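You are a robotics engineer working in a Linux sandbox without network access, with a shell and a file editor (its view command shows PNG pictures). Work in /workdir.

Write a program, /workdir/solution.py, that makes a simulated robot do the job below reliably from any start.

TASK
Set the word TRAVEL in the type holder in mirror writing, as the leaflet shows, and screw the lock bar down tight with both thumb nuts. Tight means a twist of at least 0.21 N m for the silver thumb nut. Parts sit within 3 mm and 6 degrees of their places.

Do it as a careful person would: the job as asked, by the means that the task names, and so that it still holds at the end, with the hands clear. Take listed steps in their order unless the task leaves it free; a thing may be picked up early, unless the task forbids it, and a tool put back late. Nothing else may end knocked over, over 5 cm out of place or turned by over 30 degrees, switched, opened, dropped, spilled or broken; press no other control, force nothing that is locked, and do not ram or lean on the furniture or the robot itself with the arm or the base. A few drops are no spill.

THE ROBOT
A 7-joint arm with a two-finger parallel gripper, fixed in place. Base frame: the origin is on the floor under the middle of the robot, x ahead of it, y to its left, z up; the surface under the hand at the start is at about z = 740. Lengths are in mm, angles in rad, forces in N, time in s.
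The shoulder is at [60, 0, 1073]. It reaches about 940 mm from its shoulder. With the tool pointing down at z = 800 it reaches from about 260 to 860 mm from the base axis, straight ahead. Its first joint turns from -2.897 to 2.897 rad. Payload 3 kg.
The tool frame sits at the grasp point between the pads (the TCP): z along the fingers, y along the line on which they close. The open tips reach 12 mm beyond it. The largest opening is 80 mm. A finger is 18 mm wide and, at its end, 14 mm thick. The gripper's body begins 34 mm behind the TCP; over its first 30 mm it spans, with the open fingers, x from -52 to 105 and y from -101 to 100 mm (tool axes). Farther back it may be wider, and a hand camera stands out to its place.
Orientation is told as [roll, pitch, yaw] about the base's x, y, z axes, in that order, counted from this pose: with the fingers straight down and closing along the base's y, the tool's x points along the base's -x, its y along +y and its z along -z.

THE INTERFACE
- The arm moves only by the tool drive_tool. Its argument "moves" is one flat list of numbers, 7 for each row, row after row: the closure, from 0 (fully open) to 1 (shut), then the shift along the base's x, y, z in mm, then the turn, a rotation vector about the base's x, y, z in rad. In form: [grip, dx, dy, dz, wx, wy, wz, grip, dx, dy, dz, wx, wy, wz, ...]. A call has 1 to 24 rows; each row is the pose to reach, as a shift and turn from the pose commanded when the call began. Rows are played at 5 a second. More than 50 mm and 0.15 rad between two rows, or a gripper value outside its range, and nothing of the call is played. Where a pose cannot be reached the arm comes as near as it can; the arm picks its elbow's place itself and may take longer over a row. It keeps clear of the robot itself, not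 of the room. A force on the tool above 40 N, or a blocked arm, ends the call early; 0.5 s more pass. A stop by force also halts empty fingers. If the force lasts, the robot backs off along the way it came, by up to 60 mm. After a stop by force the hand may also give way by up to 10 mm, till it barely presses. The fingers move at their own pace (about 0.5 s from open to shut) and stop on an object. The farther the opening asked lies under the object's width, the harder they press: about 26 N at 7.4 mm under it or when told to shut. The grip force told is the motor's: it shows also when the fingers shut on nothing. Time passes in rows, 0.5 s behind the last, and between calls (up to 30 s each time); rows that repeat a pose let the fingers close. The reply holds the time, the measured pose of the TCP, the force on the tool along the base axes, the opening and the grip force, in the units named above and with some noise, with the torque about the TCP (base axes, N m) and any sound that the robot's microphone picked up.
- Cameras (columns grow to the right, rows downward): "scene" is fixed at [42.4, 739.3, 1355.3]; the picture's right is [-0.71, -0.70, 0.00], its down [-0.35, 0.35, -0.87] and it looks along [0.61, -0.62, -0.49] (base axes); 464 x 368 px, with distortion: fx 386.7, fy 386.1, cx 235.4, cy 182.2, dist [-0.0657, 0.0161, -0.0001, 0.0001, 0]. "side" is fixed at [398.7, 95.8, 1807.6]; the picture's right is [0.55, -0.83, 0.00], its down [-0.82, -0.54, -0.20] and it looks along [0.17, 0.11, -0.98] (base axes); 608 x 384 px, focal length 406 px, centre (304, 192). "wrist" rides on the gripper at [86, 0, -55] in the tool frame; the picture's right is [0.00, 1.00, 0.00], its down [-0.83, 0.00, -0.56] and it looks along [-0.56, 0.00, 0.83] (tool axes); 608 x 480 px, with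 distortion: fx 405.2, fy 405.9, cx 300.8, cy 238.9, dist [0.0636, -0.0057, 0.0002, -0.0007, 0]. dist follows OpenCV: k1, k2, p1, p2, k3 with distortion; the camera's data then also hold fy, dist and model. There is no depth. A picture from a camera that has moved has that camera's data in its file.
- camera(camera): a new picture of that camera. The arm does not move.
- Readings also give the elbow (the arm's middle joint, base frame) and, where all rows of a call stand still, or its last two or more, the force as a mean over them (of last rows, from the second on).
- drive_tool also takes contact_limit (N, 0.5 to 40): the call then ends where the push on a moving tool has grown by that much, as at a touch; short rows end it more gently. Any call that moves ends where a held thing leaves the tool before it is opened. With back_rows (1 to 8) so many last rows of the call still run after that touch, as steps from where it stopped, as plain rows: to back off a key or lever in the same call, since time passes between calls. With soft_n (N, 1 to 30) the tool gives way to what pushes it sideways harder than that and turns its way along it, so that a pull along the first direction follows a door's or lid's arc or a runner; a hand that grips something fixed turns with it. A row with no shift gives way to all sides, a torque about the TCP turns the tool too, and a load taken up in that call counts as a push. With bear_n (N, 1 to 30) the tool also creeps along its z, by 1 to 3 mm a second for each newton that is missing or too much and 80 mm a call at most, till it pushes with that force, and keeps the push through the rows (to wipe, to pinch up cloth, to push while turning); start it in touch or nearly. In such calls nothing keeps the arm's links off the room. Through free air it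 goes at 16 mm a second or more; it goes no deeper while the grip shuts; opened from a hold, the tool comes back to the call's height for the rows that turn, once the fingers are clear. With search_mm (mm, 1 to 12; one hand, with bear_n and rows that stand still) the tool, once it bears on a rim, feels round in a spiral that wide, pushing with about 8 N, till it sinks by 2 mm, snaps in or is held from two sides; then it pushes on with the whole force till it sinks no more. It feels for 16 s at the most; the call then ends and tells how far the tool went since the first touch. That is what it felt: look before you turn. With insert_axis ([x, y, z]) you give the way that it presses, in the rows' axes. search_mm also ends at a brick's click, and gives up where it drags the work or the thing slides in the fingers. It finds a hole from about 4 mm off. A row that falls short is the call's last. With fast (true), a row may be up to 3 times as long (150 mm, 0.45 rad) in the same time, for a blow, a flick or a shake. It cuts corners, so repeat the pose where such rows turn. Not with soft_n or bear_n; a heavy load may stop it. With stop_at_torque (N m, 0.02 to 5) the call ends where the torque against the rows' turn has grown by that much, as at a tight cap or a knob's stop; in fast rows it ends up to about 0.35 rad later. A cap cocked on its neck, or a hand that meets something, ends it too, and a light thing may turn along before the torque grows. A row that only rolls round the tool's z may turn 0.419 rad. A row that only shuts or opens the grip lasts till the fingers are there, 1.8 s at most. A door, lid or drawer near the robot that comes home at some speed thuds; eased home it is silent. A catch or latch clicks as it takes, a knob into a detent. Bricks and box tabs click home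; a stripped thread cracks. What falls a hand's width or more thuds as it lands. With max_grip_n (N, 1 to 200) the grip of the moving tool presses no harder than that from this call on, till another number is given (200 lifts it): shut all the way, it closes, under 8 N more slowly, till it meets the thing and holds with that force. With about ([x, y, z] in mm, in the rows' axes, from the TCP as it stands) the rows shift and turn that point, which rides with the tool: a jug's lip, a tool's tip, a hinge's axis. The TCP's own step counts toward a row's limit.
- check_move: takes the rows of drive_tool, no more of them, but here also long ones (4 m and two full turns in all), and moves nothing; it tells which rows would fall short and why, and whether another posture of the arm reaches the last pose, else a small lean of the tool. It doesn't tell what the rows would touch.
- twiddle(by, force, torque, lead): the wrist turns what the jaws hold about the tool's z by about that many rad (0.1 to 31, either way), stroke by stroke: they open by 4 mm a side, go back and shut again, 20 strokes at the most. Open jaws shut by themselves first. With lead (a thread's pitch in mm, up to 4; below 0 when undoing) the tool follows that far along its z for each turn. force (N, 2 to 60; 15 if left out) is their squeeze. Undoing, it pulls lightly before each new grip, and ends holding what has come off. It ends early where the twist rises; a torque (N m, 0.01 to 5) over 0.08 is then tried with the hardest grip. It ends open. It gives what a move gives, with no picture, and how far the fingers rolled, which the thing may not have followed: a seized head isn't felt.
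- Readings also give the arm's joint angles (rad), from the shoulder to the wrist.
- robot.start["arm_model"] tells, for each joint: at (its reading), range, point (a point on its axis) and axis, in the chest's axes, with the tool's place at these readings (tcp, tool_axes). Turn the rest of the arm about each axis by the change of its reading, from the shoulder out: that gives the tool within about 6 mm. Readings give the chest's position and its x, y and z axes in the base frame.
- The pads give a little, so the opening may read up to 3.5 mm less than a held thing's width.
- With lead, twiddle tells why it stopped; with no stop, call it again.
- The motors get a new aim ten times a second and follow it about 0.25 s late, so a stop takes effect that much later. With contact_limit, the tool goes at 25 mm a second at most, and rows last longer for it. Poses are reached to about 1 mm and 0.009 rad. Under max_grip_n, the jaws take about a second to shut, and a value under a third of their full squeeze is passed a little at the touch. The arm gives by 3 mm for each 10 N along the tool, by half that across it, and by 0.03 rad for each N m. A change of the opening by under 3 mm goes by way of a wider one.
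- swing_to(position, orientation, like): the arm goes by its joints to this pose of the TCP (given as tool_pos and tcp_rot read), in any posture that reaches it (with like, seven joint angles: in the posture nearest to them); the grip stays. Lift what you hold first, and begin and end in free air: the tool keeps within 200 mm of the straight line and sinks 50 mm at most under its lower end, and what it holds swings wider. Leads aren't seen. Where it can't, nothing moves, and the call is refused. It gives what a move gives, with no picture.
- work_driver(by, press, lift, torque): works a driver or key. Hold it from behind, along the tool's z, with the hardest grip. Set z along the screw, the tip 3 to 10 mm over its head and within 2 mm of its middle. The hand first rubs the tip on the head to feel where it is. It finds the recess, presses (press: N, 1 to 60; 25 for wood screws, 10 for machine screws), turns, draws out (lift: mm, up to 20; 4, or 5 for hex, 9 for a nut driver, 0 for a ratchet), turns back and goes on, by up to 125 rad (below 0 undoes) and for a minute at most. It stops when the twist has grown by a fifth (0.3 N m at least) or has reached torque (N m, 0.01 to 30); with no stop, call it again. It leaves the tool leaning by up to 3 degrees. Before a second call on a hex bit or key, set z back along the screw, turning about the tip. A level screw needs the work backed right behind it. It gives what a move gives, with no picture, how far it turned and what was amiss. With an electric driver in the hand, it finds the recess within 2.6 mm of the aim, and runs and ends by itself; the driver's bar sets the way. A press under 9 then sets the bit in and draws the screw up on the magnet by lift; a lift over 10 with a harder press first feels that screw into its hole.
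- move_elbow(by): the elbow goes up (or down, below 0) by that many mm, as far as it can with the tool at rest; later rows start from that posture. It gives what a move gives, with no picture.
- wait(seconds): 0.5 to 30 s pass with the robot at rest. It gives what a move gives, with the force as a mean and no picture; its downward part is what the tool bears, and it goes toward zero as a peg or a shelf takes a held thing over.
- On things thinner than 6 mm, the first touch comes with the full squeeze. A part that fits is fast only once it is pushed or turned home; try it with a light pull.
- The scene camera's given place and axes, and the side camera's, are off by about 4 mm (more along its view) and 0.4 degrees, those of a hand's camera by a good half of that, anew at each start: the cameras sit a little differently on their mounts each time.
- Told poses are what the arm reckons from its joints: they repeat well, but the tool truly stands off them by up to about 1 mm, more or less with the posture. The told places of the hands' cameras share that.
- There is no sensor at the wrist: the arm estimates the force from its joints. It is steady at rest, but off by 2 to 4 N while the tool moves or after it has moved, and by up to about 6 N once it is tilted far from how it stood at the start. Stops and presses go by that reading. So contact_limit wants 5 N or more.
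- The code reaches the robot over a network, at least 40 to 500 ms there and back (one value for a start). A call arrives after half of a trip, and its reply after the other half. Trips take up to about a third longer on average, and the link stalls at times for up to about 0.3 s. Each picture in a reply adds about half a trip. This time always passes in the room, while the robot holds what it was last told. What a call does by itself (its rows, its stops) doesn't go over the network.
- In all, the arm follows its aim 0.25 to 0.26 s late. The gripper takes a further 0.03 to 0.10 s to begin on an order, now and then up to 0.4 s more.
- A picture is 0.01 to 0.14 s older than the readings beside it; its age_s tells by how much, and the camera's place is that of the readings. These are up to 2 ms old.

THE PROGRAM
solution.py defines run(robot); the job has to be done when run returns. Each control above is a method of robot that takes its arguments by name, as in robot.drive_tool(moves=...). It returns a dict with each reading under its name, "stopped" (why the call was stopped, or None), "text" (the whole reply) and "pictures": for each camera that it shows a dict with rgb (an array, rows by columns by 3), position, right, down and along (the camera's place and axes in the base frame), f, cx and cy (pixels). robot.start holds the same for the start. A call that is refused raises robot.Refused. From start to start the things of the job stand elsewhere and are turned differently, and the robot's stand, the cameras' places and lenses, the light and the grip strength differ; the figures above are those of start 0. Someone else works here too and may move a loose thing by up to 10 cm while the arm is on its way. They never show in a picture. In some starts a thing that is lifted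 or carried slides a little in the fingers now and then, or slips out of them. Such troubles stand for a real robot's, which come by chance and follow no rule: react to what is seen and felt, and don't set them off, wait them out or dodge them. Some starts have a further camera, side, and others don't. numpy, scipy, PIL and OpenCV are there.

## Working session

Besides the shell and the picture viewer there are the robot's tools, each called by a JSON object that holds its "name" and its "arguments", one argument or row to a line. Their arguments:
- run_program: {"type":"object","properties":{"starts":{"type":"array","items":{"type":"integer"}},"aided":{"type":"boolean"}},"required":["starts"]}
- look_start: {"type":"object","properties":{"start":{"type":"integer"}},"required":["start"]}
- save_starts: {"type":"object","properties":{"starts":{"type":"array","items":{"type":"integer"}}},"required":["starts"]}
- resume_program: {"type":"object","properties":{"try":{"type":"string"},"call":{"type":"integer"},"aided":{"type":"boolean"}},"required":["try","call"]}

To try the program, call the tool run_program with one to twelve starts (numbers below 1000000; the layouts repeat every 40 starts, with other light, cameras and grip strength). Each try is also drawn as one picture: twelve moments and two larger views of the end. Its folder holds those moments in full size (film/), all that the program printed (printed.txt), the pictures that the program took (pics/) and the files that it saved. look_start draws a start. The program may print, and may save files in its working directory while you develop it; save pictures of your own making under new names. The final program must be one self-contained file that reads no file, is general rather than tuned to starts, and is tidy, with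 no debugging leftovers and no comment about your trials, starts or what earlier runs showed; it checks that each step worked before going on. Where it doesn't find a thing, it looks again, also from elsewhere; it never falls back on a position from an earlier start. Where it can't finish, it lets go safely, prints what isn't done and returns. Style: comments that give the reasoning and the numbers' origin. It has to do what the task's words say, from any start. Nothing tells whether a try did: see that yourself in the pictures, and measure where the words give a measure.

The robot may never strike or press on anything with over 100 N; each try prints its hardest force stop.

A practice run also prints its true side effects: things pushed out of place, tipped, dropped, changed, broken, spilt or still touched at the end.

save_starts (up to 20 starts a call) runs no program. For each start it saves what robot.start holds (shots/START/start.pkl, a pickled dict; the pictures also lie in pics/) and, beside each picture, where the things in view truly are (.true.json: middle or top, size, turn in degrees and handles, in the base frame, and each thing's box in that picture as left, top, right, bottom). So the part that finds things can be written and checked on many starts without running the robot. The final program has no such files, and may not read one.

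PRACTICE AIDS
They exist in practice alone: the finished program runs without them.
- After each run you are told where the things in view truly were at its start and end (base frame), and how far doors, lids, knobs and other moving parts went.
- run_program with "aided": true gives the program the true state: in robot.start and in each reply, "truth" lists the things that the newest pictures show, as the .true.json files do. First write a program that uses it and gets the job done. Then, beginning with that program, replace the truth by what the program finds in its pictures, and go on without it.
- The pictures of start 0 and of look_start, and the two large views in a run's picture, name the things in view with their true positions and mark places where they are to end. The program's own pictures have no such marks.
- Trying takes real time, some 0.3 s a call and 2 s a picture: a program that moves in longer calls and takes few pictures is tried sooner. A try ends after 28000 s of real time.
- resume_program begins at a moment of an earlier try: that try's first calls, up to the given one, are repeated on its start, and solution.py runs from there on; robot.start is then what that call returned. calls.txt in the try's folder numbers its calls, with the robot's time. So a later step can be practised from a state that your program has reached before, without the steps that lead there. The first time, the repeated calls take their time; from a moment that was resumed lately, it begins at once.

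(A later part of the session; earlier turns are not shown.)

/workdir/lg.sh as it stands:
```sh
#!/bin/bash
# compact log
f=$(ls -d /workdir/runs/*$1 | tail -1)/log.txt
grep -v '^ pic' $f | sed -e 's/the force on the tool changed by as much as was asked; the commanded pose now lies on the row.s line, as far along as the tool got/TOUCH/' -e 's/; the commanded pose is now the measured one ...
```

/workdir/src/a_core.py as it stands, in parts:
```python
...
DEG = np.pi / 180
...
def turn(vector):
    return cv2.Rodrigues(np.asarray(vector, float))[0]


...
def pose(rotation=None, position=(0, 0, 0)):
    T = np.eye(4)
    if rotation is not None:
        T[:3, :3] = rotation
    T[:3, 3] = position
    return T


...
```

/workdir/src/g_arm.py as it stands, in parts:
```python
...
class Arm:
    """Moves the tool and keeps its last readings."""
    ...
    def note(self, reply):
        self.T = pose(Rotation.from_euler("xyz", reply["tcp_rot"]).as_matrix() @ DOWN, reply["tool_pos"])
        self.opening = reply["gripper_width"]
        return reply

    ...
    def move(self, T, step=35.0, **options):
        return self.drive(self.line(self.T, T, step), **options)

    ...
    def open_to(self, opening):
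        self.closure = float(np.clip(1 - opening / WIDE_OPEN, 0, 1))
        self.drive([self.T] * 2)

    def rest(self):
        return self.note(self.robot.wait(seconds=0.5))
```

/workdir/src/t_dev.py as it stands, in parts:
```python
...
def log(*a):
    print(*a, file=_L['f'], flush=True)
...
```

```bash
cd /workdir && ./lg.sh 010_start6 700 | sed -e "s/twiddle {[^}]*}//" -e 's/ft_force: [^;]*; //' -e "s/'size': [^]]*], //g"
```

```text
0 [615.1, -80.9, 809.9] 1.567 [0.11, -1.19, -0.83] [-0.06, 0.19, -0.17] 25.3 44.1 {}
 #2 drive_tool {'contact_limit': 5} | stopped in row 5: TOUCH | time: 444.6 ; tool_pos: [614.7, -80.5, 807.2] ; torque: [0.08, 0.18, -0.13] ; gripper_width: 25.3 ; grasp_force: 44.4
down [614.7, -80.5, 807.2] 1.567 [0.11, -2.55, -0.03] [0.13, 0.13, -0.12] 25.3 44.1 {}
30 [614.6, -80.5, 807.1] 1.044 [1.22, 0.28, 0.27] [-0.43, 0.21, -0.37] 25.3 44.5 {}
open [614.6, -80.5, 807.1] 1.044 [1.07, 0.55, 0.35] [-0.44, 0.17, -0.33] 33.3 0.0 {}
 #10  | None | time: 461.4 ; tool_pos: [614.5, -81.1, 807.3] ; mean force: [0.06, -1.48, -0.95] ; torque: [-0.21, 0.17, -0.28] ; gripper_width: 42.1 ; grasp_force: 0.1 ; fingers rolled: 1.047 ; strokes: 1
[0.0, 0.007, 1.042] [-0.428, 0.501, 0.267, 2.164, -0.276, 0.51, -0.991]
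[{'name': 'silver thumb nut', 'centre': [537.0, 302.0, 757.0], 'yaw': -48.0, 'tilt': 0, 'foot_top_z': [750.0, 764.0]}, {'name': 'silver thumb nut', 'centre': [615.0, -80.0, 799.0], 'yaw': 160.0, 'tilt': 0, 'foot_top_z': [792.0, 806.0]}, {'name': 'type holder', 'centre': [615.0, 20.0, 776.0], 'yaw': -90.0, 'tilt': 0, 'foot_top_z': [750.0, 802.0]}]
 #13  | None | time: 472.1 ; tool_pos: [614.8, -80.2, 807.5] ; mean force: [-0.46, 0.32, -1.4] ; torque: [-0.3, -0.05, -0.13] ; gripper_width: 42.6 ; grasp_force: 0.1 ; fingers rolled: 1.047 ; strokes: 1
[0.004, 0.006, 1.042] [-0.422, 0.503, 0.264, 2.161, -0.267, 0.513, -0.998]
 #15  | None | time: 482.3 ; tool_pos: [614.6, -80.4, 807.1] ; mean force: [-0.13, -1.57, -0.3] ; torque: [-0.13, 0.12, -0.17] ; gripper_width: 40.6 ; grasp_force: 0.2 ; fingers rolled: 1.047 ; strokes: 1
[0.004, 0.004, 1.043] [-0.419, 0.501, 0.258, 2.162, -0.26, 0.51, -1.005]
 #17  | None | time: 492.3 ; tool_pos: [614.3, -80.6, 807.4] ; mean force: [-1.2, -0.49, -1.09] ; torque: [-0.46, 0.08, -0.28] ; gripper_width: 42.2 ; grasp_force: 0.0 ; fingers rolled: 1.047 ; strokes: 1
[-0.002, -0.003, 1.045] [-0.419, 0.499, 0.257, 2.169, -0.251, 0.497, -1.018]
 #19  | None | time: 502.2 ; tool_pos: [614.3, -80.6, 806.7] ; mean force: [-1.14, -0.56, -2.54] ; torque: [-0.04, 0.12, -0.19] ; gripper_width: 42.4 ; grasp_force: 0.1 ; fingers rolled: 1.047 ; strokes: 1
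[0.0, 0.005, 1.04] [-0.405, 0.499, 0.244, 2.166, -0.255, 0.504, -1.005]
 #21  | None | time: 512.4 ; tool_pos: [614.4, -80.6, 806.9] ; mean force: [-0.74, -1.99, -2.06] ; torque: [-0.08, -0.2, -0.21] ; gripper_width: 40.6 ; grasp_force: 0.1 ; fingers rolled: 1.047 ; strokes: 1
[-0.005, 0.002, 1.043] [-0.403, 0.497, 0.241, 2.169, -0.25, 0.496, -1.012]
 #23  | None | time: 522.3 ; tool_pos: [614.9, -80.5, 807.0] ; mean force: [-0.28, -2.3, 0.12] ; torque: [-0.15, 0.18, -0.14] ; gripper_width: 42.2 ; grasp_force: 0.1 ; fingers rolled: 1.047 ; strokes: 1
[0.0, 0.005, 1.044] [-0.398, 0.499, 0.237, 2.162, -0.246, 0.506, -1.016]
[{'name': 'silver thumb nut', 'centre': [537.0, 302.0, 757.0], 'yaw': -48.0, 'tilt': 0, 'foot_top_z': [750.0, 764.0]}, {'name': 'silver thumb nut', 'centre': [614.0, -80.0, 798.0], 'yaw': 158.0, 'tilt': 0, 'foot_top_z': [791.0, 805.0]}, {'name': 'type holder', 'centre': [615.0, 20.0, 776.0], 'yaw': -90.0, 'tilt': 0, 'foot_top_z': [750.0, 802.0]}]
 #26  | None | time: 532.7 ; tool_pos: [614.5, -80.5, 806.5] ; mean force: [-0.38, -0.89, -1.23] ; torque: [-0.25, 0.12, 0.03] ; gripper_width: 42.2 ; grasp_force: 0.0 ; fingers rolled: 1.047 ; strokes: 1
[0.0, 0.002, 1.042] [-0.396, 0.499, 0.236, 2.166, -0.237, 0.499, -1.021]
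 #28  | None | time: 542.9 ; tool_pos: [614.6, -80.6, 806.4] ; mean force: [-0.51, -1.03, -0.69] ; torque: [-0.16, -0.04, -0.09] ; gripper_width: 40.6 ; grasp_force: 0.0 ; fingers rolled: 1.047 ; strokes: 1
[-0.003, 0.002, 1.043] [-0.391, 0.497, 0.23, 2.169, -0.237, 0.496, -1.023]
 #30  | None | time: 552.8 ; tool_pos: [614.7, -80.7, 806.3] ; mean force: [1.46, -0.4, 0.28] ; torque: [-0.31, 0.23, -0.18] ; gripper_width: 42.2 ; grasp_force: 0.0 ; fingers rolled: 1.047 ; strokes: 1
[0.0, 0.003, 1.047] [-0.389, 0.497, 0.229, 2.166, -0.236, 0.501, -1.026]
 #32  | None | time: 562.8 ; tool_pos: [614.5, -80.4, 806.3] ; mean force: [0.09, -1.17, -0.9] ; torque: [-0.2, -0.05, -0.12] ; gripper_width: 42.4 ; grasp_force: 0.2 ; fingers rolled: 1.047 ; strokes: 1
[-0.005, 0.003, 1.04] [-0.382, 0.497, 0.222, 2.169, -0.236, 0.494, -1.019]
 #34  | None | time: 573.0 ; tool_pos: [614.7, -80.5, 806.2] ; mean force: [-1.06, -2.3, -2.7] ; torque: [-0.23, -0.09, -0.14] ; gripper_width: 40.6 ; grasp_force: 0.1 ; fingers rolled: 1.047 ; strokes: 1
[-0.004, 0.007, 1.047] [-0.379, 0.497, 0.22, 2.166, -0.236, 0.499, -1.025]
 #36  | None | time: 582.9 ; tool_pos: [614.5, -80.8, 806.2] ; mean force: [-0.96, -2.34, 0.55] ; torque: [-0.03, 0.25, -0.09] ; gripper_width: 42.6 ; grasp_force: 0.0 ; fingers rolled: 1.047 ; strokes: 1
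[0.002, 0.005, 1.045] [-0.38, 0.499, 0.222, 2.164, -0.227, 0.504, -1.031]
[{'name': 'silver thumb nut', 'centre': [537.0, 302.0, 757.0], 'yaw': -48.0, 'tilt': 0, 'foot_top_z': [750.0, 764.0]}, {'name': 'silver thumb nut', 'centre': [615.0, -80.0, 797.0], 'yaw': 172.0, 'tilt': 0, 'foot_top_z': [790.0, 804.0]}, {'name': 'type holder', 'centre': [615.0, 20.0, 776.0], 'yaw': -90.0, 'tilt': 0, 'foot_top_z': [750.0, 802.0]}]
 #39  | None | time: 593.7 ; tool_pos: [614.6, -80.4, 805.8] ; mean force: [-0.19, -2.01, -1.77] ; torque: [-0.01, -0.1, -0.07] ; gripper_width: 42.6 ; grasp_force: 0.0 ; fingers rolled: 1.047 ; strokes: 1
[-0.004, 0.007, 1.042] [-0.372, 0.499, 0.213, 2.166, -0.23, 0.496, -1.023]
 #41  | None | time: 604.1 ; tool_pos: [615.0, -79.9, 806.0] ; mean force: [-1.2, -0.79, 0.19] ; torque: [-0.19, -0.02, -0.06] ; gripper_width: 42.6 ; grasp_force: 0.0 ; fingers rolled: 1.047 ; strokes: 1
[0.0, 0.005, 1.044] [-0.372, 0.499, 0.215, 2.164, -0.225, 0.501, -1.03]
 #43  | None | time: 614.0 ; tool_pos: [614.3, -80.8, 805.7] ; mean force: [-0.91, 0.12, -1.56] ; torque: [-0.52, 0.0, -0.15] ; gripper_width: 42.6 ; grasp_force: 0.1 ; fingers rolled: 1.047 ; strokes: 1
[0.0, 0.0, 1.042] [-0.375, 0.497, 0.216, 2.166, -0.218, 0.497, -1.037]
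 #45  | None | time: 624.2 ; tool_pos: [614.3, -80.8, 805.4] ; mean force: [-1.4, -1.96, -0.98] ; torque: [-0.25, -0.19, -0.12] ; gripper_width: 42.2 ; grasp_force: 0.1 ; fingers rolled: 1.047 ; strokes: 1
[-0.003, 0.007, 1.044] [-0.365, 0.497, 0.206, 2.168, -0.227, 0.494, -1.026]
 #47  | None | time: 634.1 ; tool_pos: [614.4, -81.0, 805.3] ; mean force: [-1.14, -2.36, -1.31] ; torque: [-0.12, -0.08, -0.19] ; gripper_width: 42.2 ; grasp_force: 0.0 ; fingers rolled: 1.047 ; strokes: 1
[0.0, 0.007, 1.04] [-0.367, 0.499, 0.208, 2.166, -0.222, 0.499, -1.03]
 #49  | None | time: 644.3 ; tool_pos: [614.0, -80.1, 805.0] ; mean force: [-1.31, -1.52, -2.46] ; torque: [-0.38, 0.09, -0.08] ; gripper_width: 40.6 ; grasp_force: 0.1 ; fingers rolled: 1.047 ; strokes: 1
[0.001, 0.004, 1.044] [-0.368, 0.499, 0.209, 2.166, -0.216, 0.499, -1.037]
[{'name': 'silver thumb nut', 'centre': [537.0, 302.0, 757.0], 'yaw': -48.0, 'tilt': 0, 'foot_top_z': [750.0, 764.0]}, {'name': 'silver thumb nut', 'centre': [615.0, -80.0, 796.0], 'yaw': -143.0, 'tilt': 0, 'foot_top_z': [789.0, 803.0]}, {'name': 'type holder', 'centre': [615.0, 20.0, 776.0], 'yaw': -90.0, 'tilt': 0, 'foot_top_z': [750.0, 802.0]}]
 #52  | None | time: 655.0 ; tool_pos: [614.7, -80.8, 805.6] ; mean force: [-0.93, -0.94, -1.76] ; torque: [-0.44, 0.01, -0.18] ; gripper_width: 42.6 ; grasp_force: 0.2 ; fingers rolled: 1.047 ; strokes: 1
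[0.002, 0.002, 1.047] [-0.37, 0.499, 0.211, 2.164, -0.213, 0.499, -1.044]
 #54  | None | time: 665.3 ; tool_pos: [614.9, -80.6, 805.8] ; mean force: [-1.0, -0.53, -2.67] ; torque: [-0.39, -0.02, -0.29] ; gripper_width: 42.6 ; grasp_force: 0.1 ; fingers rolled: 1.047 ; strokes: 1
[-0.002, 0.005, 1.038] [-0.361, 0.497, 0.204, 2.166, -0.216, 0.496, -1.03]
 #56  | None | time: 675.7 ; tool_pos: [614.8, -80.7, 805.7] ; mean force: [-0.94, -1.38, -0.97] ; torque: [-0.38, -0.03, -0.05] ; gripper_width: 42.6 ; grasp_force: 0.1 ; fingers rolled: 1.047 ; strokes: 1
[0.0, 0.002, 1.049] [-0.368, 0.497, 0.208, 2.166, -0.213, 0.496, -1.044]
 #58  | None | time: 685.6 ; tool_pos: [614.7, -80.7, 805.3] ; mean force: [0.05, -0.74, -1.57] ; torque: [-0.32, 0.23, -0.14] ; gripper_width: 42.6 ; grasp_force: 0.1 ; fingers rolled: 1.047 ; strokes: 1
[0.0, 0.006, 1.042] [-0.363, 0.499, 0.204, 2.164, -0.215, 0.499, -1.037]
 #60  | None | time: 695.5 ; tool_pos: [614.9, -80.4, 805.0] ; mean force: [0.7, -1.92, -2.15] ; torque: [-0.19, 0.31, -0.32] ; gripper_width: 42.6 ; grasp_force: 0.1 ; fingers rolled: 1.047 ; strokes: 1
[0.0, 0.0, 1.044] [-0.367, 0.499, 0.208, 2.166, -0.209, 0.494, -1.044]
 #62  | None | time: 706.2 ; tool_pos: [614.9, -80.3, 805.0] ; mean force: [-1.42, -0.45, -2.64] ; torque: [-0.34, -0.03, 0.02] ; gripper_width: 42.6 ; grasp_force: 0.1 ; fingers rolled: 1.047 ; strokes: 1
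[0.0, 0.002, 1.045] [-0.365, 0.499, 0.206, 2.166, -0.211, 0.496, -1.042]
[{'name': 'silver thumb nut', 'centre': [537.0, 302.0, 757.0], 'yaw': -48.0, 'tilt': 0, 'foot_top_z': [750.0, 764.0]}, {'name': 'silver thumb nut', 'centre': [615.0, -80.0, 795.0], 'yaw': -53.0, 'tilt': 0, 'foot_top_z': [788.0, 802.0]}, {'name': 'type holder', 'centre': [615.0, 20.0, 776.0], 'yaw': -90.0, 'tilt': 0, 'foot_top_z': [750.0, 802.0]}]
 #65  | None | time: 716.5 ; tool_pos: [614.3, -81.2, 804.6] ; mean force: [0.85, -2.06, -0.88] ; torque: [-0.13, 0.1, -0.09] ; gripper_width: 42.6 ; grasp_force: 0.1 ; fingers rolled: 1.047 ; strokes: 1
[-0.004, 0.005, 1.044] [-0.36, 0.497, 0.199, 2.169, -0.216, 0.49, -1.035]
 #67  | None | time: 726.4 ; tool_pos: [614.3, -80.7, 805.0] ; mean force: [0.51, -0.15, -0.55] ; torque: [-0.49, 0.15, -0.03] ; gripper_width: 42.6 ; grasp_force: 0.1 ; fingers rolled: 1.047 ; strokes: 1
[0.002, 0.002, 1.039] [-0.363, 0.499, 0.204, 2.166, -0.208, 0.496, -1.037]
 #69  | None | time: 736.3 ; tool_pos: [614.5, -80.7, 804.2] ; mean force: [-0.75, -2.69, -2.23] ; torque: [0.19, 0.0, -0.22] ; gripper_width: 42.6 ; grasp_force: 0.2 ; fingers rolled: 1.047 ; strokes: 1
[0.0, 0.007, 1.047] [-0.36, 0.501, 0.201, 2.166, -0.215, 0.496, -1.04]
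 #71  | None | time: 747.4 ; tool_pos: [614.4, -80.4, 804.3] ; mean force: [1.03, -0.14, -1.71] ; torque: [-0.2, 0.15, -0.12] ; gripper_width: 42.6 ; grasp_force: 0.2 ; fingers rolled: 1.047 ; strokes: 1
[0.0, -0.002, 1.042] [-0.363, 0.499, 0.204, 2.168, -0.204, 0.49, -1.045]
 #73  | None | time: 757.5 ; tool_pos: [615.0, -80.9, 804.7] ; mean force: [-0.97, -2.0, 0.26] ; torque: [-0.27, -0.03, -0.05] ; gripper_width: 42.6 ; grasp_force: 0.0 ; fingers rolled: 1.047 ; strokes: 1
[-0.005, 0.002, 1.045] [-0.361, 0.499, 0.201, 2.168, -0.211, 0.489, -1.042]
END cpu 1.053292147
```

```bash
cd /workdir && tail -2 runs/010_start6/calls.txt | cut -c1-200
cat > src/t_x1.py <<'E'

def _run(robot):
    arm=Arm(robot)
    base=arm.T@pose(turn(-30*DEG*Z))
    def at(a,dz=0): 
        T=base@pose(turn(a*DEG*Z)); T[2,3]=arm.T[2,3]+dz; return T
    def tr(): log([(t['centre'],t['yaw'],{k:v for k,v in t.items() if k not in ('name','centre','yaw','size','tilt','foot_top_z')}) for t in robot.camera(camera='wrist')['truth'] if 'nut' in t['name'] and t['centre'][2]>770 or 'holder' in t['name']])
    arm.move(at(30,-2.5))
    n=0
    for k in range(14):
        arm.move(at(-30))
        d=arm.note(robot.twiddle(by=np.pi/3,lead=1.0,torque=0.3)); arm.closure=1-arm.opening/80
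        log(d['tcp_rot']); tr()
        n+=bool(d['stopped'])
        if n>=3: break
E
./build.sh dev x1
```

```text
319 750.3 s drive_tool
320 757.5 s twiddle
1689 solution.py
```

{"name": "resume_program", "arguments": {
  "try": "010_start6",
  "call": 320,
  "aided": true
}}

```text
start 6: the program ran to its end; ended at 909 s after 43 calls; force stops 0; side effects: none; picture: runs/011_start6/film.png
truly, at the start (base frame, mm): brass letter v type middle [496.0, -47.0, 759.0], turned -84.0 degrees; brass letter e type middle [551.0, 62.0, 769.0], turned 156.0 degrees; brass letter t type middle [493.0, 186.0, 759.0], turned 120.0 degrees; brass letter a type middle [547.0, -286.0, 769.0], turned -84.0 degrees; brass letter l type middle [497.0, -190.0, 759.0], turned 45.0 degrees; brass letter r type middle [787.0, 41.0, 769.0], turned 121.0 degrees; lock bar middle [725.0, 20.0, 765.0], turned -90.0 degrees; silver thumb nut middle [537.0, 302.0, 757.0], turned -48.0 degrees; silver thumb nut middle [758.0, -133.0, 757.0], turned 122.0 degrees; brass letter f type middle [655.0, -170.0, 769.0], turned -90.0 degrees; type holder middle [615.0, 20.0, 776.0], turned -90.0 degrees; green project board middle [655.0, 20.0, 751.0], turned -90.0 degrees
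truly, at the end (base frame, mm): brass letter v type middle [615.0, 32.0, 783.0], turned -90.0 degrees; brass letter e type middle [615.0, 57.0, 783.0], turned -90.0 degrees; brass letter t type middle [615.0, -42.0, 783.0], turned -90.0 degrees; brass letter a type middle [615.0, 7.0, 783.0], turned -90.0 degrees; brass letter l type middle [615.0, 81.0, 783.0], turned -90.0 degrees; brass letter r type middle [615.0, -17.0, 783.0], turned -90.0 degrees; lock bar middle [614.0, 20.0, 783.0], turned 90.0 degrees; silver thumb nut middle [537.0, 302.0, 757.0], turned -48.0 degrees; silver thumb nut middle [615.0, -80.0, 793.0], turned -163.0 degrees; brass letter f type middle [655.0, -170.0, 769.0], turned -90.0 degrees; type holder middle [615.0, 20.0, 776.0], turned -90.0 degrees; green project board middle [655.0, 20.0, 751.0], turned -90.0 degrees; journal title leaflet middle [927.0, 18.0, 873.0], turned -91.0 degrees; brass letter k type middle [585.0, 270.0, 769.0], turned -90.0 degrees
```

```bash
cd /workdir && ./lg.sh 011_start6 700 | sed -e "s/twiddle {[^}]*}//" -e 's/ft_force: [^;]*; //'
```

```text
 #3  | None | time: 768.4 ; tool_pos: [614.8, -81.1, 802.0] ; mean force: [-1.13, -1.59, -0.34] ; torque: [-0.22, -0.08, 0.0] ; gripper_width: 42.2 ; grasp_force: 0.1 ; fingers rolled: 1.047 ; strokes: 1
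[-0.009, 0.003, 1.044]
[([615.0, -80.0, 794.0], 23.0, {}), ([615.0, 20.0, 776.0], -90.0, {})]
 #6  | None | time: 778.9 ; tool_pos: [614.5, -81.3, 801.7] ; mean force: [-1.77, -1.98, -2.12] ; torque: [-0.17, 0.0, 0.07] ; gripper_width: 42.4 ; grasp_force: 0.2 ; fingers rolled: 1.047 ; strokes: 1
[-0.007, 0.0, 1.044]
[([615.0, -80.0, 794.0], -37.0, {}), ([615.0, 20.0, 776.0], -90.0, {})]
 #9  | None | time: 789.5 ; tool_pos: [614.3, -80.7, 801.7] ; mean force: [-0.18, -1.32, -0.48] ; torque: [-0.41, 0.02, -0.11] ; gripper_width: 40.6 ; grasp_force: 0.0 ; fingers rolled: 1.047 ; strokes: 1
[-0.007, 0.005, 1.044]
[([615.0, -80.0, 794.0], -98.0, {}), ([615.0, 20.0, 776.0], -90.0, {})]
 #12  | None | time: 799.8 ; tool_pos: [614.8, -81.3, 801.9] ; mean force: [-0.04, -0.07, -1.29] ; torque: [-0.42, -0.03, -0.24] ; gripper_width: 42.2 ; grasp_force: 0.0 ; fingers rolled: 1.047 ; strokes: 1
[0.0, 0.002, 1.049]
[([615.0, -80.0, 794.0], -157.0, {}), ([615.0, 20.0, 776.0], -90.0, {})]
 #15  | None | time: 810.5 ; tool_pos: [614.5, -80.9, 801.8] ; mean force: [0.56, -1.74, 0.01] ; torque: [-0.33, 0.0, -0.16] ; gripper_width: 42.2 ; grasp_force: 0.0 ; fingers rolled: 1.047 ; strokes: 1
[-0.011, -0.002, 1.04]
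[([615.0, -80.0, 794.0], 142.0, {}), ([615.0, 20.0, 776.0], -90.0, {})]
 #18  | None | time: 821.1 ; tool_pos: [614.3, -81.0, 802.0] ; mean force: [-1.31, -1.64, -1.23] ; torque: [-0.31, -0.12, -0.06] ; gripper_width: 40.6 ; grasp_force: 0.0 ; fingers rolled: 1.047 ; strokes: 1
[0.0, 0.005, 1.049]
[([615.0, -80.0, 793.0], 83.0, {}), ([615.0, 20.0, 776.0], -90.0, {})]
 #21  | None | time: 831.4 ; tool_pos: [614.1, -81.5, 801.8] ; mean force: [0.29, -2.73, -0.52] ; torque: [-0.16, 0.15, -0.09] ; gripper_width: 42.2 ; grasp_force: 0.1 ; fingers rolled: 1.047 ; strokes: 1
[-0.007, 0.002, 1.044]
[([615.0, -80.0, 793.0], 24.0, {}), ([615.0, 20.0, 776.0], -90.0, {})]
 #24  | None | time: 841.8 ; tool_pos: [614.3, -81.0, 802.1] ; mean force: [0.47, -2.76, -0.56] ; torque: [-0.21, 0.09, 0.0] ; gripper_width: 42.4 ; grasp_force: 0.1 ; fingers rolled: 1.047 ; strokes: 1
[0.0, 0.0, 1.045]
[([615.0, -80.0, 793.0], -37.0, {}), ([615.0, 20.0, 776.0], -90.0, {})]
 #27  | None | time: 852.4 ; tool_pos: [614.2, -81.2, 802.2] ; mean force: [0.08, -3.29, -2.01] ; torque: [0.14, 0.01, -0.16] ; gripper_width: 40.6 ; grasp_force: 0.2 ; fingers rolled: 1.047 ; strokes: 1
[-0.007, 0.002, 1.044]
[([615.0, -80.0, 793.0], -97.0, {}), ([615.0, 20.0, 776.0], -90.0, {})]
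 #30  | None | time: 862.7 ; tool_pos: [614.3, -81.4, 802.3] ; mean force: [-1.59, -0.89, 0.92] ; torque: [-0.25, -0.2, -0.18] ; gripper_width: 42.6 ; grasp_force: 0.0 ; fingers rolled: 1.047 ; strokes: 1
[0.0, -0.002, 1.049]
[([615.0, -80.0, 793.0], -142.0, {}), ([615.0, 20.0, 776.0], -90.0, {})]
 #33  | None | time: 874.5 ; tool_pos: [614.2, -82.0, 802.4] ; mean force: [-1.21, -2.1, 0.01] ; torque: [-0.09, 0.07, -0.12] ; gripper_width: 42.4 ; grasp_force: 0.0 ; fingers rolled: 1.047 ; strokes: 1
[-0.011, 0.002, 1.04]
[([615.0, -80.0, 793.0], -162.0, {}), ([615.0, 20.0, 776.0], -90.0, {})]
 #36  | None | time: 885.6 ; tool_pos: [614.9, -80.6, 802.3] ; mean force: [-2.41, -1.77, -0.24] ; torque: [0.04, -0.07, -0.09] ; gripper_width: 42.6 ; grasp_force: 0.1 ; fingers rolled: 1.047 ; strokes: 1
[-0.002, 0.001, 1.044]
[([615.0, -80.0, 793.0], -162.0, {}), ([615.0, 20.0, 776.0], -90.0, {})]
 #39  | None | time: 897.1 ; tool_pos: [614.6, -80.9, 802.5] ; mean force: [0.04, -0.6, -1.75] ; torque: [-0.45, 0.09, -0.2] ; gripper_width: 41.4 ; grasp_force: 0.1 ; fingers rolled: 1.047 ; strokes: 1
[-0.007, -0.003, 1.051]
[([615.0, -80.0, 793.0], -163.0, {}), ([615.0, 20.0, 776.0], -90.0, {})]
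 #42  | None | time: 908.6 ; tool_pos: [614.3, -81.1, 803.0] ; mean force: [-0.52, -2.64, 0.33] ; torque: [-0.16, 0.09, -0.06] ; gripper_width: 42.6 ; grasp_force: 0.0 ; fingers rolled: 1.047 ; strokes: 1
[-0.009, 0.005, 1.04]
[([615.0, -80.0, 793.0], -163.0, {}), ([615.0, 20.0, 776.0], -90.0, {})]
END cpu 1.094222046
```

```bash
cd /workdir
cat > src/t_x1.py <<'E'

def _run(robot):
    arm=Arm(robot)
    base=arm.T@pose(turn(-30*DEG*Z)); base[:2,3]=614.8,-80.7
    def at(a,dz=0): 
        T=base@pose(turn(a*DEG*Z)); T[2,3]=801.5; return T
    def tr(tag):
        ds=[arm.rest() for _ in range(3)]; d=ds[-1]
        log(tag,round(d['tcp_rot'][2]/DEG,1),[x['torque'][2] for x in ds],d['mean force'],d['gripper_width'],d['grasp_force'],[(t['centre'],t['yaw']) for t in robot.camera(camera='wrist')['truth'] if 'nut' in t['name'] and t['centre'][2]>770 or 'holder' in t['name']])
    for k in range(3):
        arm.move(at(-37)); tr('back'); arm.open_to(0); tr('shut')
        for j in range(9):
            d=arm.note(robot.drive_tool(moves=[1,0,0,0,0,0,-4*DEG,1,0,0,0,0,0,-8*DEG]))
            if 'sound' in d['text']: log(d['text'])
            tr(f"turn {d['torque'][2]}")
        arm.open_to(33); tr('open')
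E
./build.sh dev x1; sed -n 345,349p runs/011_start6/calls.txt
```

```text
1690 solution.py
345 842.1 s camera
346 845.2 s drive_tool
347 852.4 s twiddle
348 852.7 s camera
349 855.8 s drive_tool
```

{"name": "resume_program", "arguments": {
  "try": "011_start6",
  "call": 347,
  "aided": true
}}

```text
start 6: the program ran to its end; ended at 1057 s after 180 calls; force stops 0; side effects: none; picture: runs/012_start6/film.png
truly, at the start (base frame, mm): brass letter v type middle [496.0, -47.0, 759.0], turned -84.0 degrees; brass letter e type middle [551.0, 62.0, 769.0], turned 156.0 degrees; brass letter t type middle [493.0, 186.0, 759.0], turned 120.0 degrees; brass letter a type middle [547.0, -286.0, 769.0], turned -84.0 degrees; brass letter l type middle [497.0, -190.0, 759.0], turned 45.0 degrees; brass letter r type middle [787.0, 41.0, 769.0], turned 121.0 degrees; lock bar middle [725.0, 20.0, 765.0], turned -90.0 degrees; silver thumb nut middle [537.0, 302.0, 757.0], turned -48.0 degrees; silver thumb nut middle [758.0, -133.0, 757.0], turned 122.0 degrees; brass letter f type middle [655.0, -170.0, 769.0], turned -90.0 degrees; type holder middle [615.0, 20.0, 776.0], turned -90.0 degrees; green project board middle [655.0, 20.0, 751.0], turned -90.0 degrees
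truly, at the end (base frame, mm): brass letter v type middle [615.0, 32.0, 783.0], turned -90.0 degrees; brass letter e type middle [615.0, 57.0, 783.0], turned -90.0 degrees; brass letter t type middle [614.0, -42.0, 783.0], turned -90.0 degrees; brass letter a type middle [615.0, 7.0, 783.0], turned -90.0 degrees; brass letter l type middle [615.0, 81.0, 783.0], turned -90.0 degrees; brass letter r type middle [615.0, -17.0, 783.0], turned -90.0 degrees; lock bar middle [615.0, 20.0, 783.0], turned 90.0 degrees; silver thumb nut middle [537.0, 302.0, 757.0], turned -48.0 degrees; silver thumb nut middle [614.0, -80.0, 793.0], turned 162.0 degrees; brass letter f type middle [655.0, -170.0, 769.0], turned -90.0 degrees; type holder middle [615.0, 20.0, 776.0], turned -90.0 degrees; green project board middle [655.0, 20.0, 751.0], turned -90.0 degrees; journal title leaflet middle [927.0, 18.0, 873.0], turned -91.0 degrees; brass letter k type middle [585.0, 270.0, 769.0], turned -90.0 degrees
```

```bash
cd /workdir && ./lg.sh 012_start6 300
```

```text
back 126.9 [-0.17, -0.16, -0.17] [-0.7, -1.93, -1.23] 40.6 0.0 [([615.0, -80.0, 793.0], -97.0), ([615.0, 20.0, 776.0], -90.0)]
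shut 126.9 [-0.22, -0.21, -0.21] [-2.5, -2.69, -0.74] 27.0 44.0 [([615.0, -80.0, 793.0], -98.0), ([615.0, 20.0, 776.0], -90.0)]
turn -0.14 118.8 [-0.18, -0.17, -0.17] [-0.95, -1.35, -1.4] 27.0 44.6 [([615.0, -80.0, 793.0], -106.0), ([615.0, 20.0, 776.0], -90.0)]
turn -0.05 110.9 [-0.06, -0.06, -0.04] [0.21, 0.55, -1.16] 27.0 44.1 [([615.0, -80.0, 793.0], -114.0), ([615.0, 20.0, 776.0], -90.0)]
turn -0.04 102.8 [-0.08, -0.07, -0.07] [0.18, -1.44, -1.03] 27.0 44.1 [([615.0, -80.0, 793.0], -122.0), ([615.0, 20.0, 776.0], -90.0)]
turn 0.03 94.8 [0.01, 0.0, -0.02] [-0.3, -1.62, -1.53] 27.0 43.9 [([615.0, -80.0, 793.0], -130.0), ([615.0, 20.0, 776.0], -90.0)]
turn 0.13 87.0 [0.1, 0.04, 0.03] [-0.91, -1.49, -1.3] 27.0 43.9 [([615.0, -80.0, 793.0], -138.0), ([615.0, 20.0, 776.0], -90.0)]
turn 0.16 79.1 [0.12, 0.1, 0.1] [0.47, -2.03, 0.48] 27.0 43.9 [([615.0, -80.0, 793.0], -145.0), ([615.0, 20.0, 776.0], -90.0)]
turn 0.06 70.9 [-0.04, -0.06, -0.1] [-1.25, -2.68, -0.96] 27.0 44.0 [([615.0, -80.0, 793.0], -153.0), ([615.0, 20.0, 776.0], -90.0)]
turn -0.06 63.1 [-0.06, -0.15, -0.18] [-0.51, -2.56, -0.18] 27.0 44.1 [([615.0, -80.0, 793.0], -161.0), ([615.0, 20.0, 776.0], -90.0)]
turn -0.1 54.9 [-0.16, -0.23, -0.23] [-0.54, -1.48, -1.67] 26.7 43.9 [([615.0, -80.0, 793.0], -162.0), ([615.0, 20.0, 776.0], -90.0)]
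open 54.9 [-0.2, -0.19, -0.2] [-1.28, -0.79, -1.58] 32.6 0.2 [([615.0, -80.0, 793.0], -162.0), ([615.0, 20.0, 776.0], -90.0)]
back 126.6 [-0.05, -0.05, -0.05] [-0.22, -2.03, -0.81] 32.6 0.1 [([615.0, -80.0, 793.0], -162.0), ([615.0, 20.0, 776.0], -90.0)]
shut 126.9 [0.2, 0.2, 0.14] [-2.68, -1.75, -1.49] 25.3 44.0 [([615.0, -80.0, 793.0], -163.0), ([615.0, 20.0, 776.0], -90.0)]
turn 0.33 118.9 [0.25, 0.25, 0.28] [-1.77, -0.2, -1.18] 25.3 43.9 [([615.0, -80.0, 793.0], -172.0), ([615.0, 20.0, 776.0], -90.0)]
turn 0.65 111.1 [0.34, 0.13, 0.17] [-1.0, -1.48, -0.05] 25.3 44.5 [([615.0, -80.0, 793.0], -180.0), ([615.0, 20.0, 776.0], -90.0)]
turn 0.23 103.3 [0.05, -0.03, 0.01] [-0.69, 0.04, 0.21] 25.3 43.6 [([615.0, -80.0, 793.0], 172.0), ([615.0, 20.0, 776.0], -90.0)]
turn 0.24 95.2 [-0.1, -0.11, -0.11] [-1.93, 0.37, 0.38] 25.3 44.4 [([615.0, -80.0, 793.0], 165.0), ([615.0, 20.0, 776.0], -90.0)]
turn 0.5 87.1 [0.28, 0.17, 0.34] [-1.18, -0.59, 2.01] 25.9 44.4 [([615.0, -80.0, 793.0], 162.0), ([615.0, 20.0, 776.0], -90.0)]
turn 0.24 79.1 [0.14, 0.14, 0.14] [-0.98, -1.47, 0.18] 26.9 44.7 [([615.0, -80.0, 793.0], 161.0), ([615.0, 20.0, 776.0], -90.0)]
turn 0.1 71.0 [-0.01, -0.19, -0.19] [1.05, -2.11, -1.6] 27.0 44.5 [([615.0, -80.0, 793.0], 161.0), ([615.0, 20.0, 776.0], -90.0)]
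turn -0.22 62.6 [-0.3, -0.39, -0.37] [0.62, -0.78, 0.6] 26.7 43.9 [([615.0, -80.0, 793.0], 161.0), ([615.0, 20.0, 776.0], -90.0)]
turn -0.39 54.2 [-0.48, -0.54, -0.52] [0.97, 0.17, 0.89] 25.6 43.5 [([615.0, -80.0, 793.0], 162.0), ([615.0, 20.0, 776.0], -90.0)]
open 54.7 [-0.26, -0.25, -0.24] [0.07, 0.13, -0.78] 32.6 0.0 [([615.0, -80.0, 793.0], 162.0), ([615.0, 20.0, 776.0], -90.0)]
back 126.6 [-0.06, -0.05, -0.05] [0.89, -2.92, -1.09] 32.6 0.1 [([615.0, -80.0, 793.0], 162.0), ([615.0, 20.0, 776.0], -90.0)]
shut 126.9 [-0.09, -0.03, -0.06] [0.19, -1.22, 0.85] 26.6 44.4 [([614.0, -80.0, 793.0], 162.0), ([615.0, 20.0, 776.0], -90.0)]
turn 0.21 118.8 [0.09, 0.14, 0.11] [0.17, -2.07, 0.47] 27.0 43.9 [([614.0, -80.0, 793.0], 162.0), ([615.0, 20.0, 776.0], -90.0)]
turn 0.03 110.7 [-0.28, -0.32, -0.28] [-0.9, -1.63, -0.9] 26.9 44.1 [([614.0, -80.0, 793.0], 162.0), ([615.0, 20.0, 776.0], -90.0)]
turn -0.18 102.5 [-0.38, -0.43, -0.28] [-1.08, -1.89, -0.58] 25.9 43.7 [([614.0, -80.0, 793.0], 163.0), ([615.0, 20.0, 776.0], -90.0)]
turn 0.23 95.0 [0.2, 0.17, 0.17] [-1.3, -2.47, 0.15] 25.3 44.3 [([614.0, -80.0, 793.0], 163.0), ([615.0, 20.0, 776.0], -90.0)]
turn 0.4 87.4 [0.23, 0.16, 0.09] [-0.82, -0.63, -0.78] 25.9 44.1 [([614.0, -80.0, 793.0], 161.0), ([615.0, 20.0, 776.0], -90.0)]
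turn 0.25 79.1 [0.03, 0.04, -0.08] [-3.49, -1.11, -0.37] 26.7 43.9 [([614.0, -80.0, 793.0], 161.0), ([615.0, 20.0, 776.0], -90.0)]
turn 0.09 70.8 [-0.05, -0.12, -0.14] [-0.28, -2.06, 0.03] 27.0 43.6 [([614.0, -80.0, 793.0], 161.0), ([615.0, 20.0, 776.0], -90.0)]
turn -0.3 62.7 [-0.38, -0.48, -0.35] [0.82, 0.32, -0.12] 26.7 43.8 [([614.0, -80.0, 793.0], 161.0), ([615.0, 20.0, 776.0], -90.0)]
turn -0.28 54.3 [-0.43, -0.45, -0.49] [-3.66, -3.01, -0.42] 25.8 44.0 [([614.0, -80.0, 793.0], 162.0), ([615.0, 20.0, 776.0], -90.0)]
open 54.8 [-0.24, -0.24, -0.22] [-2.75, -2.44, -1.09] 32.6 0.0 [([614.0, -80.0, 793.0], 162.0), ([615.0, 20.0, 776.0], -90.0)]
END cpu 1.41678638
```

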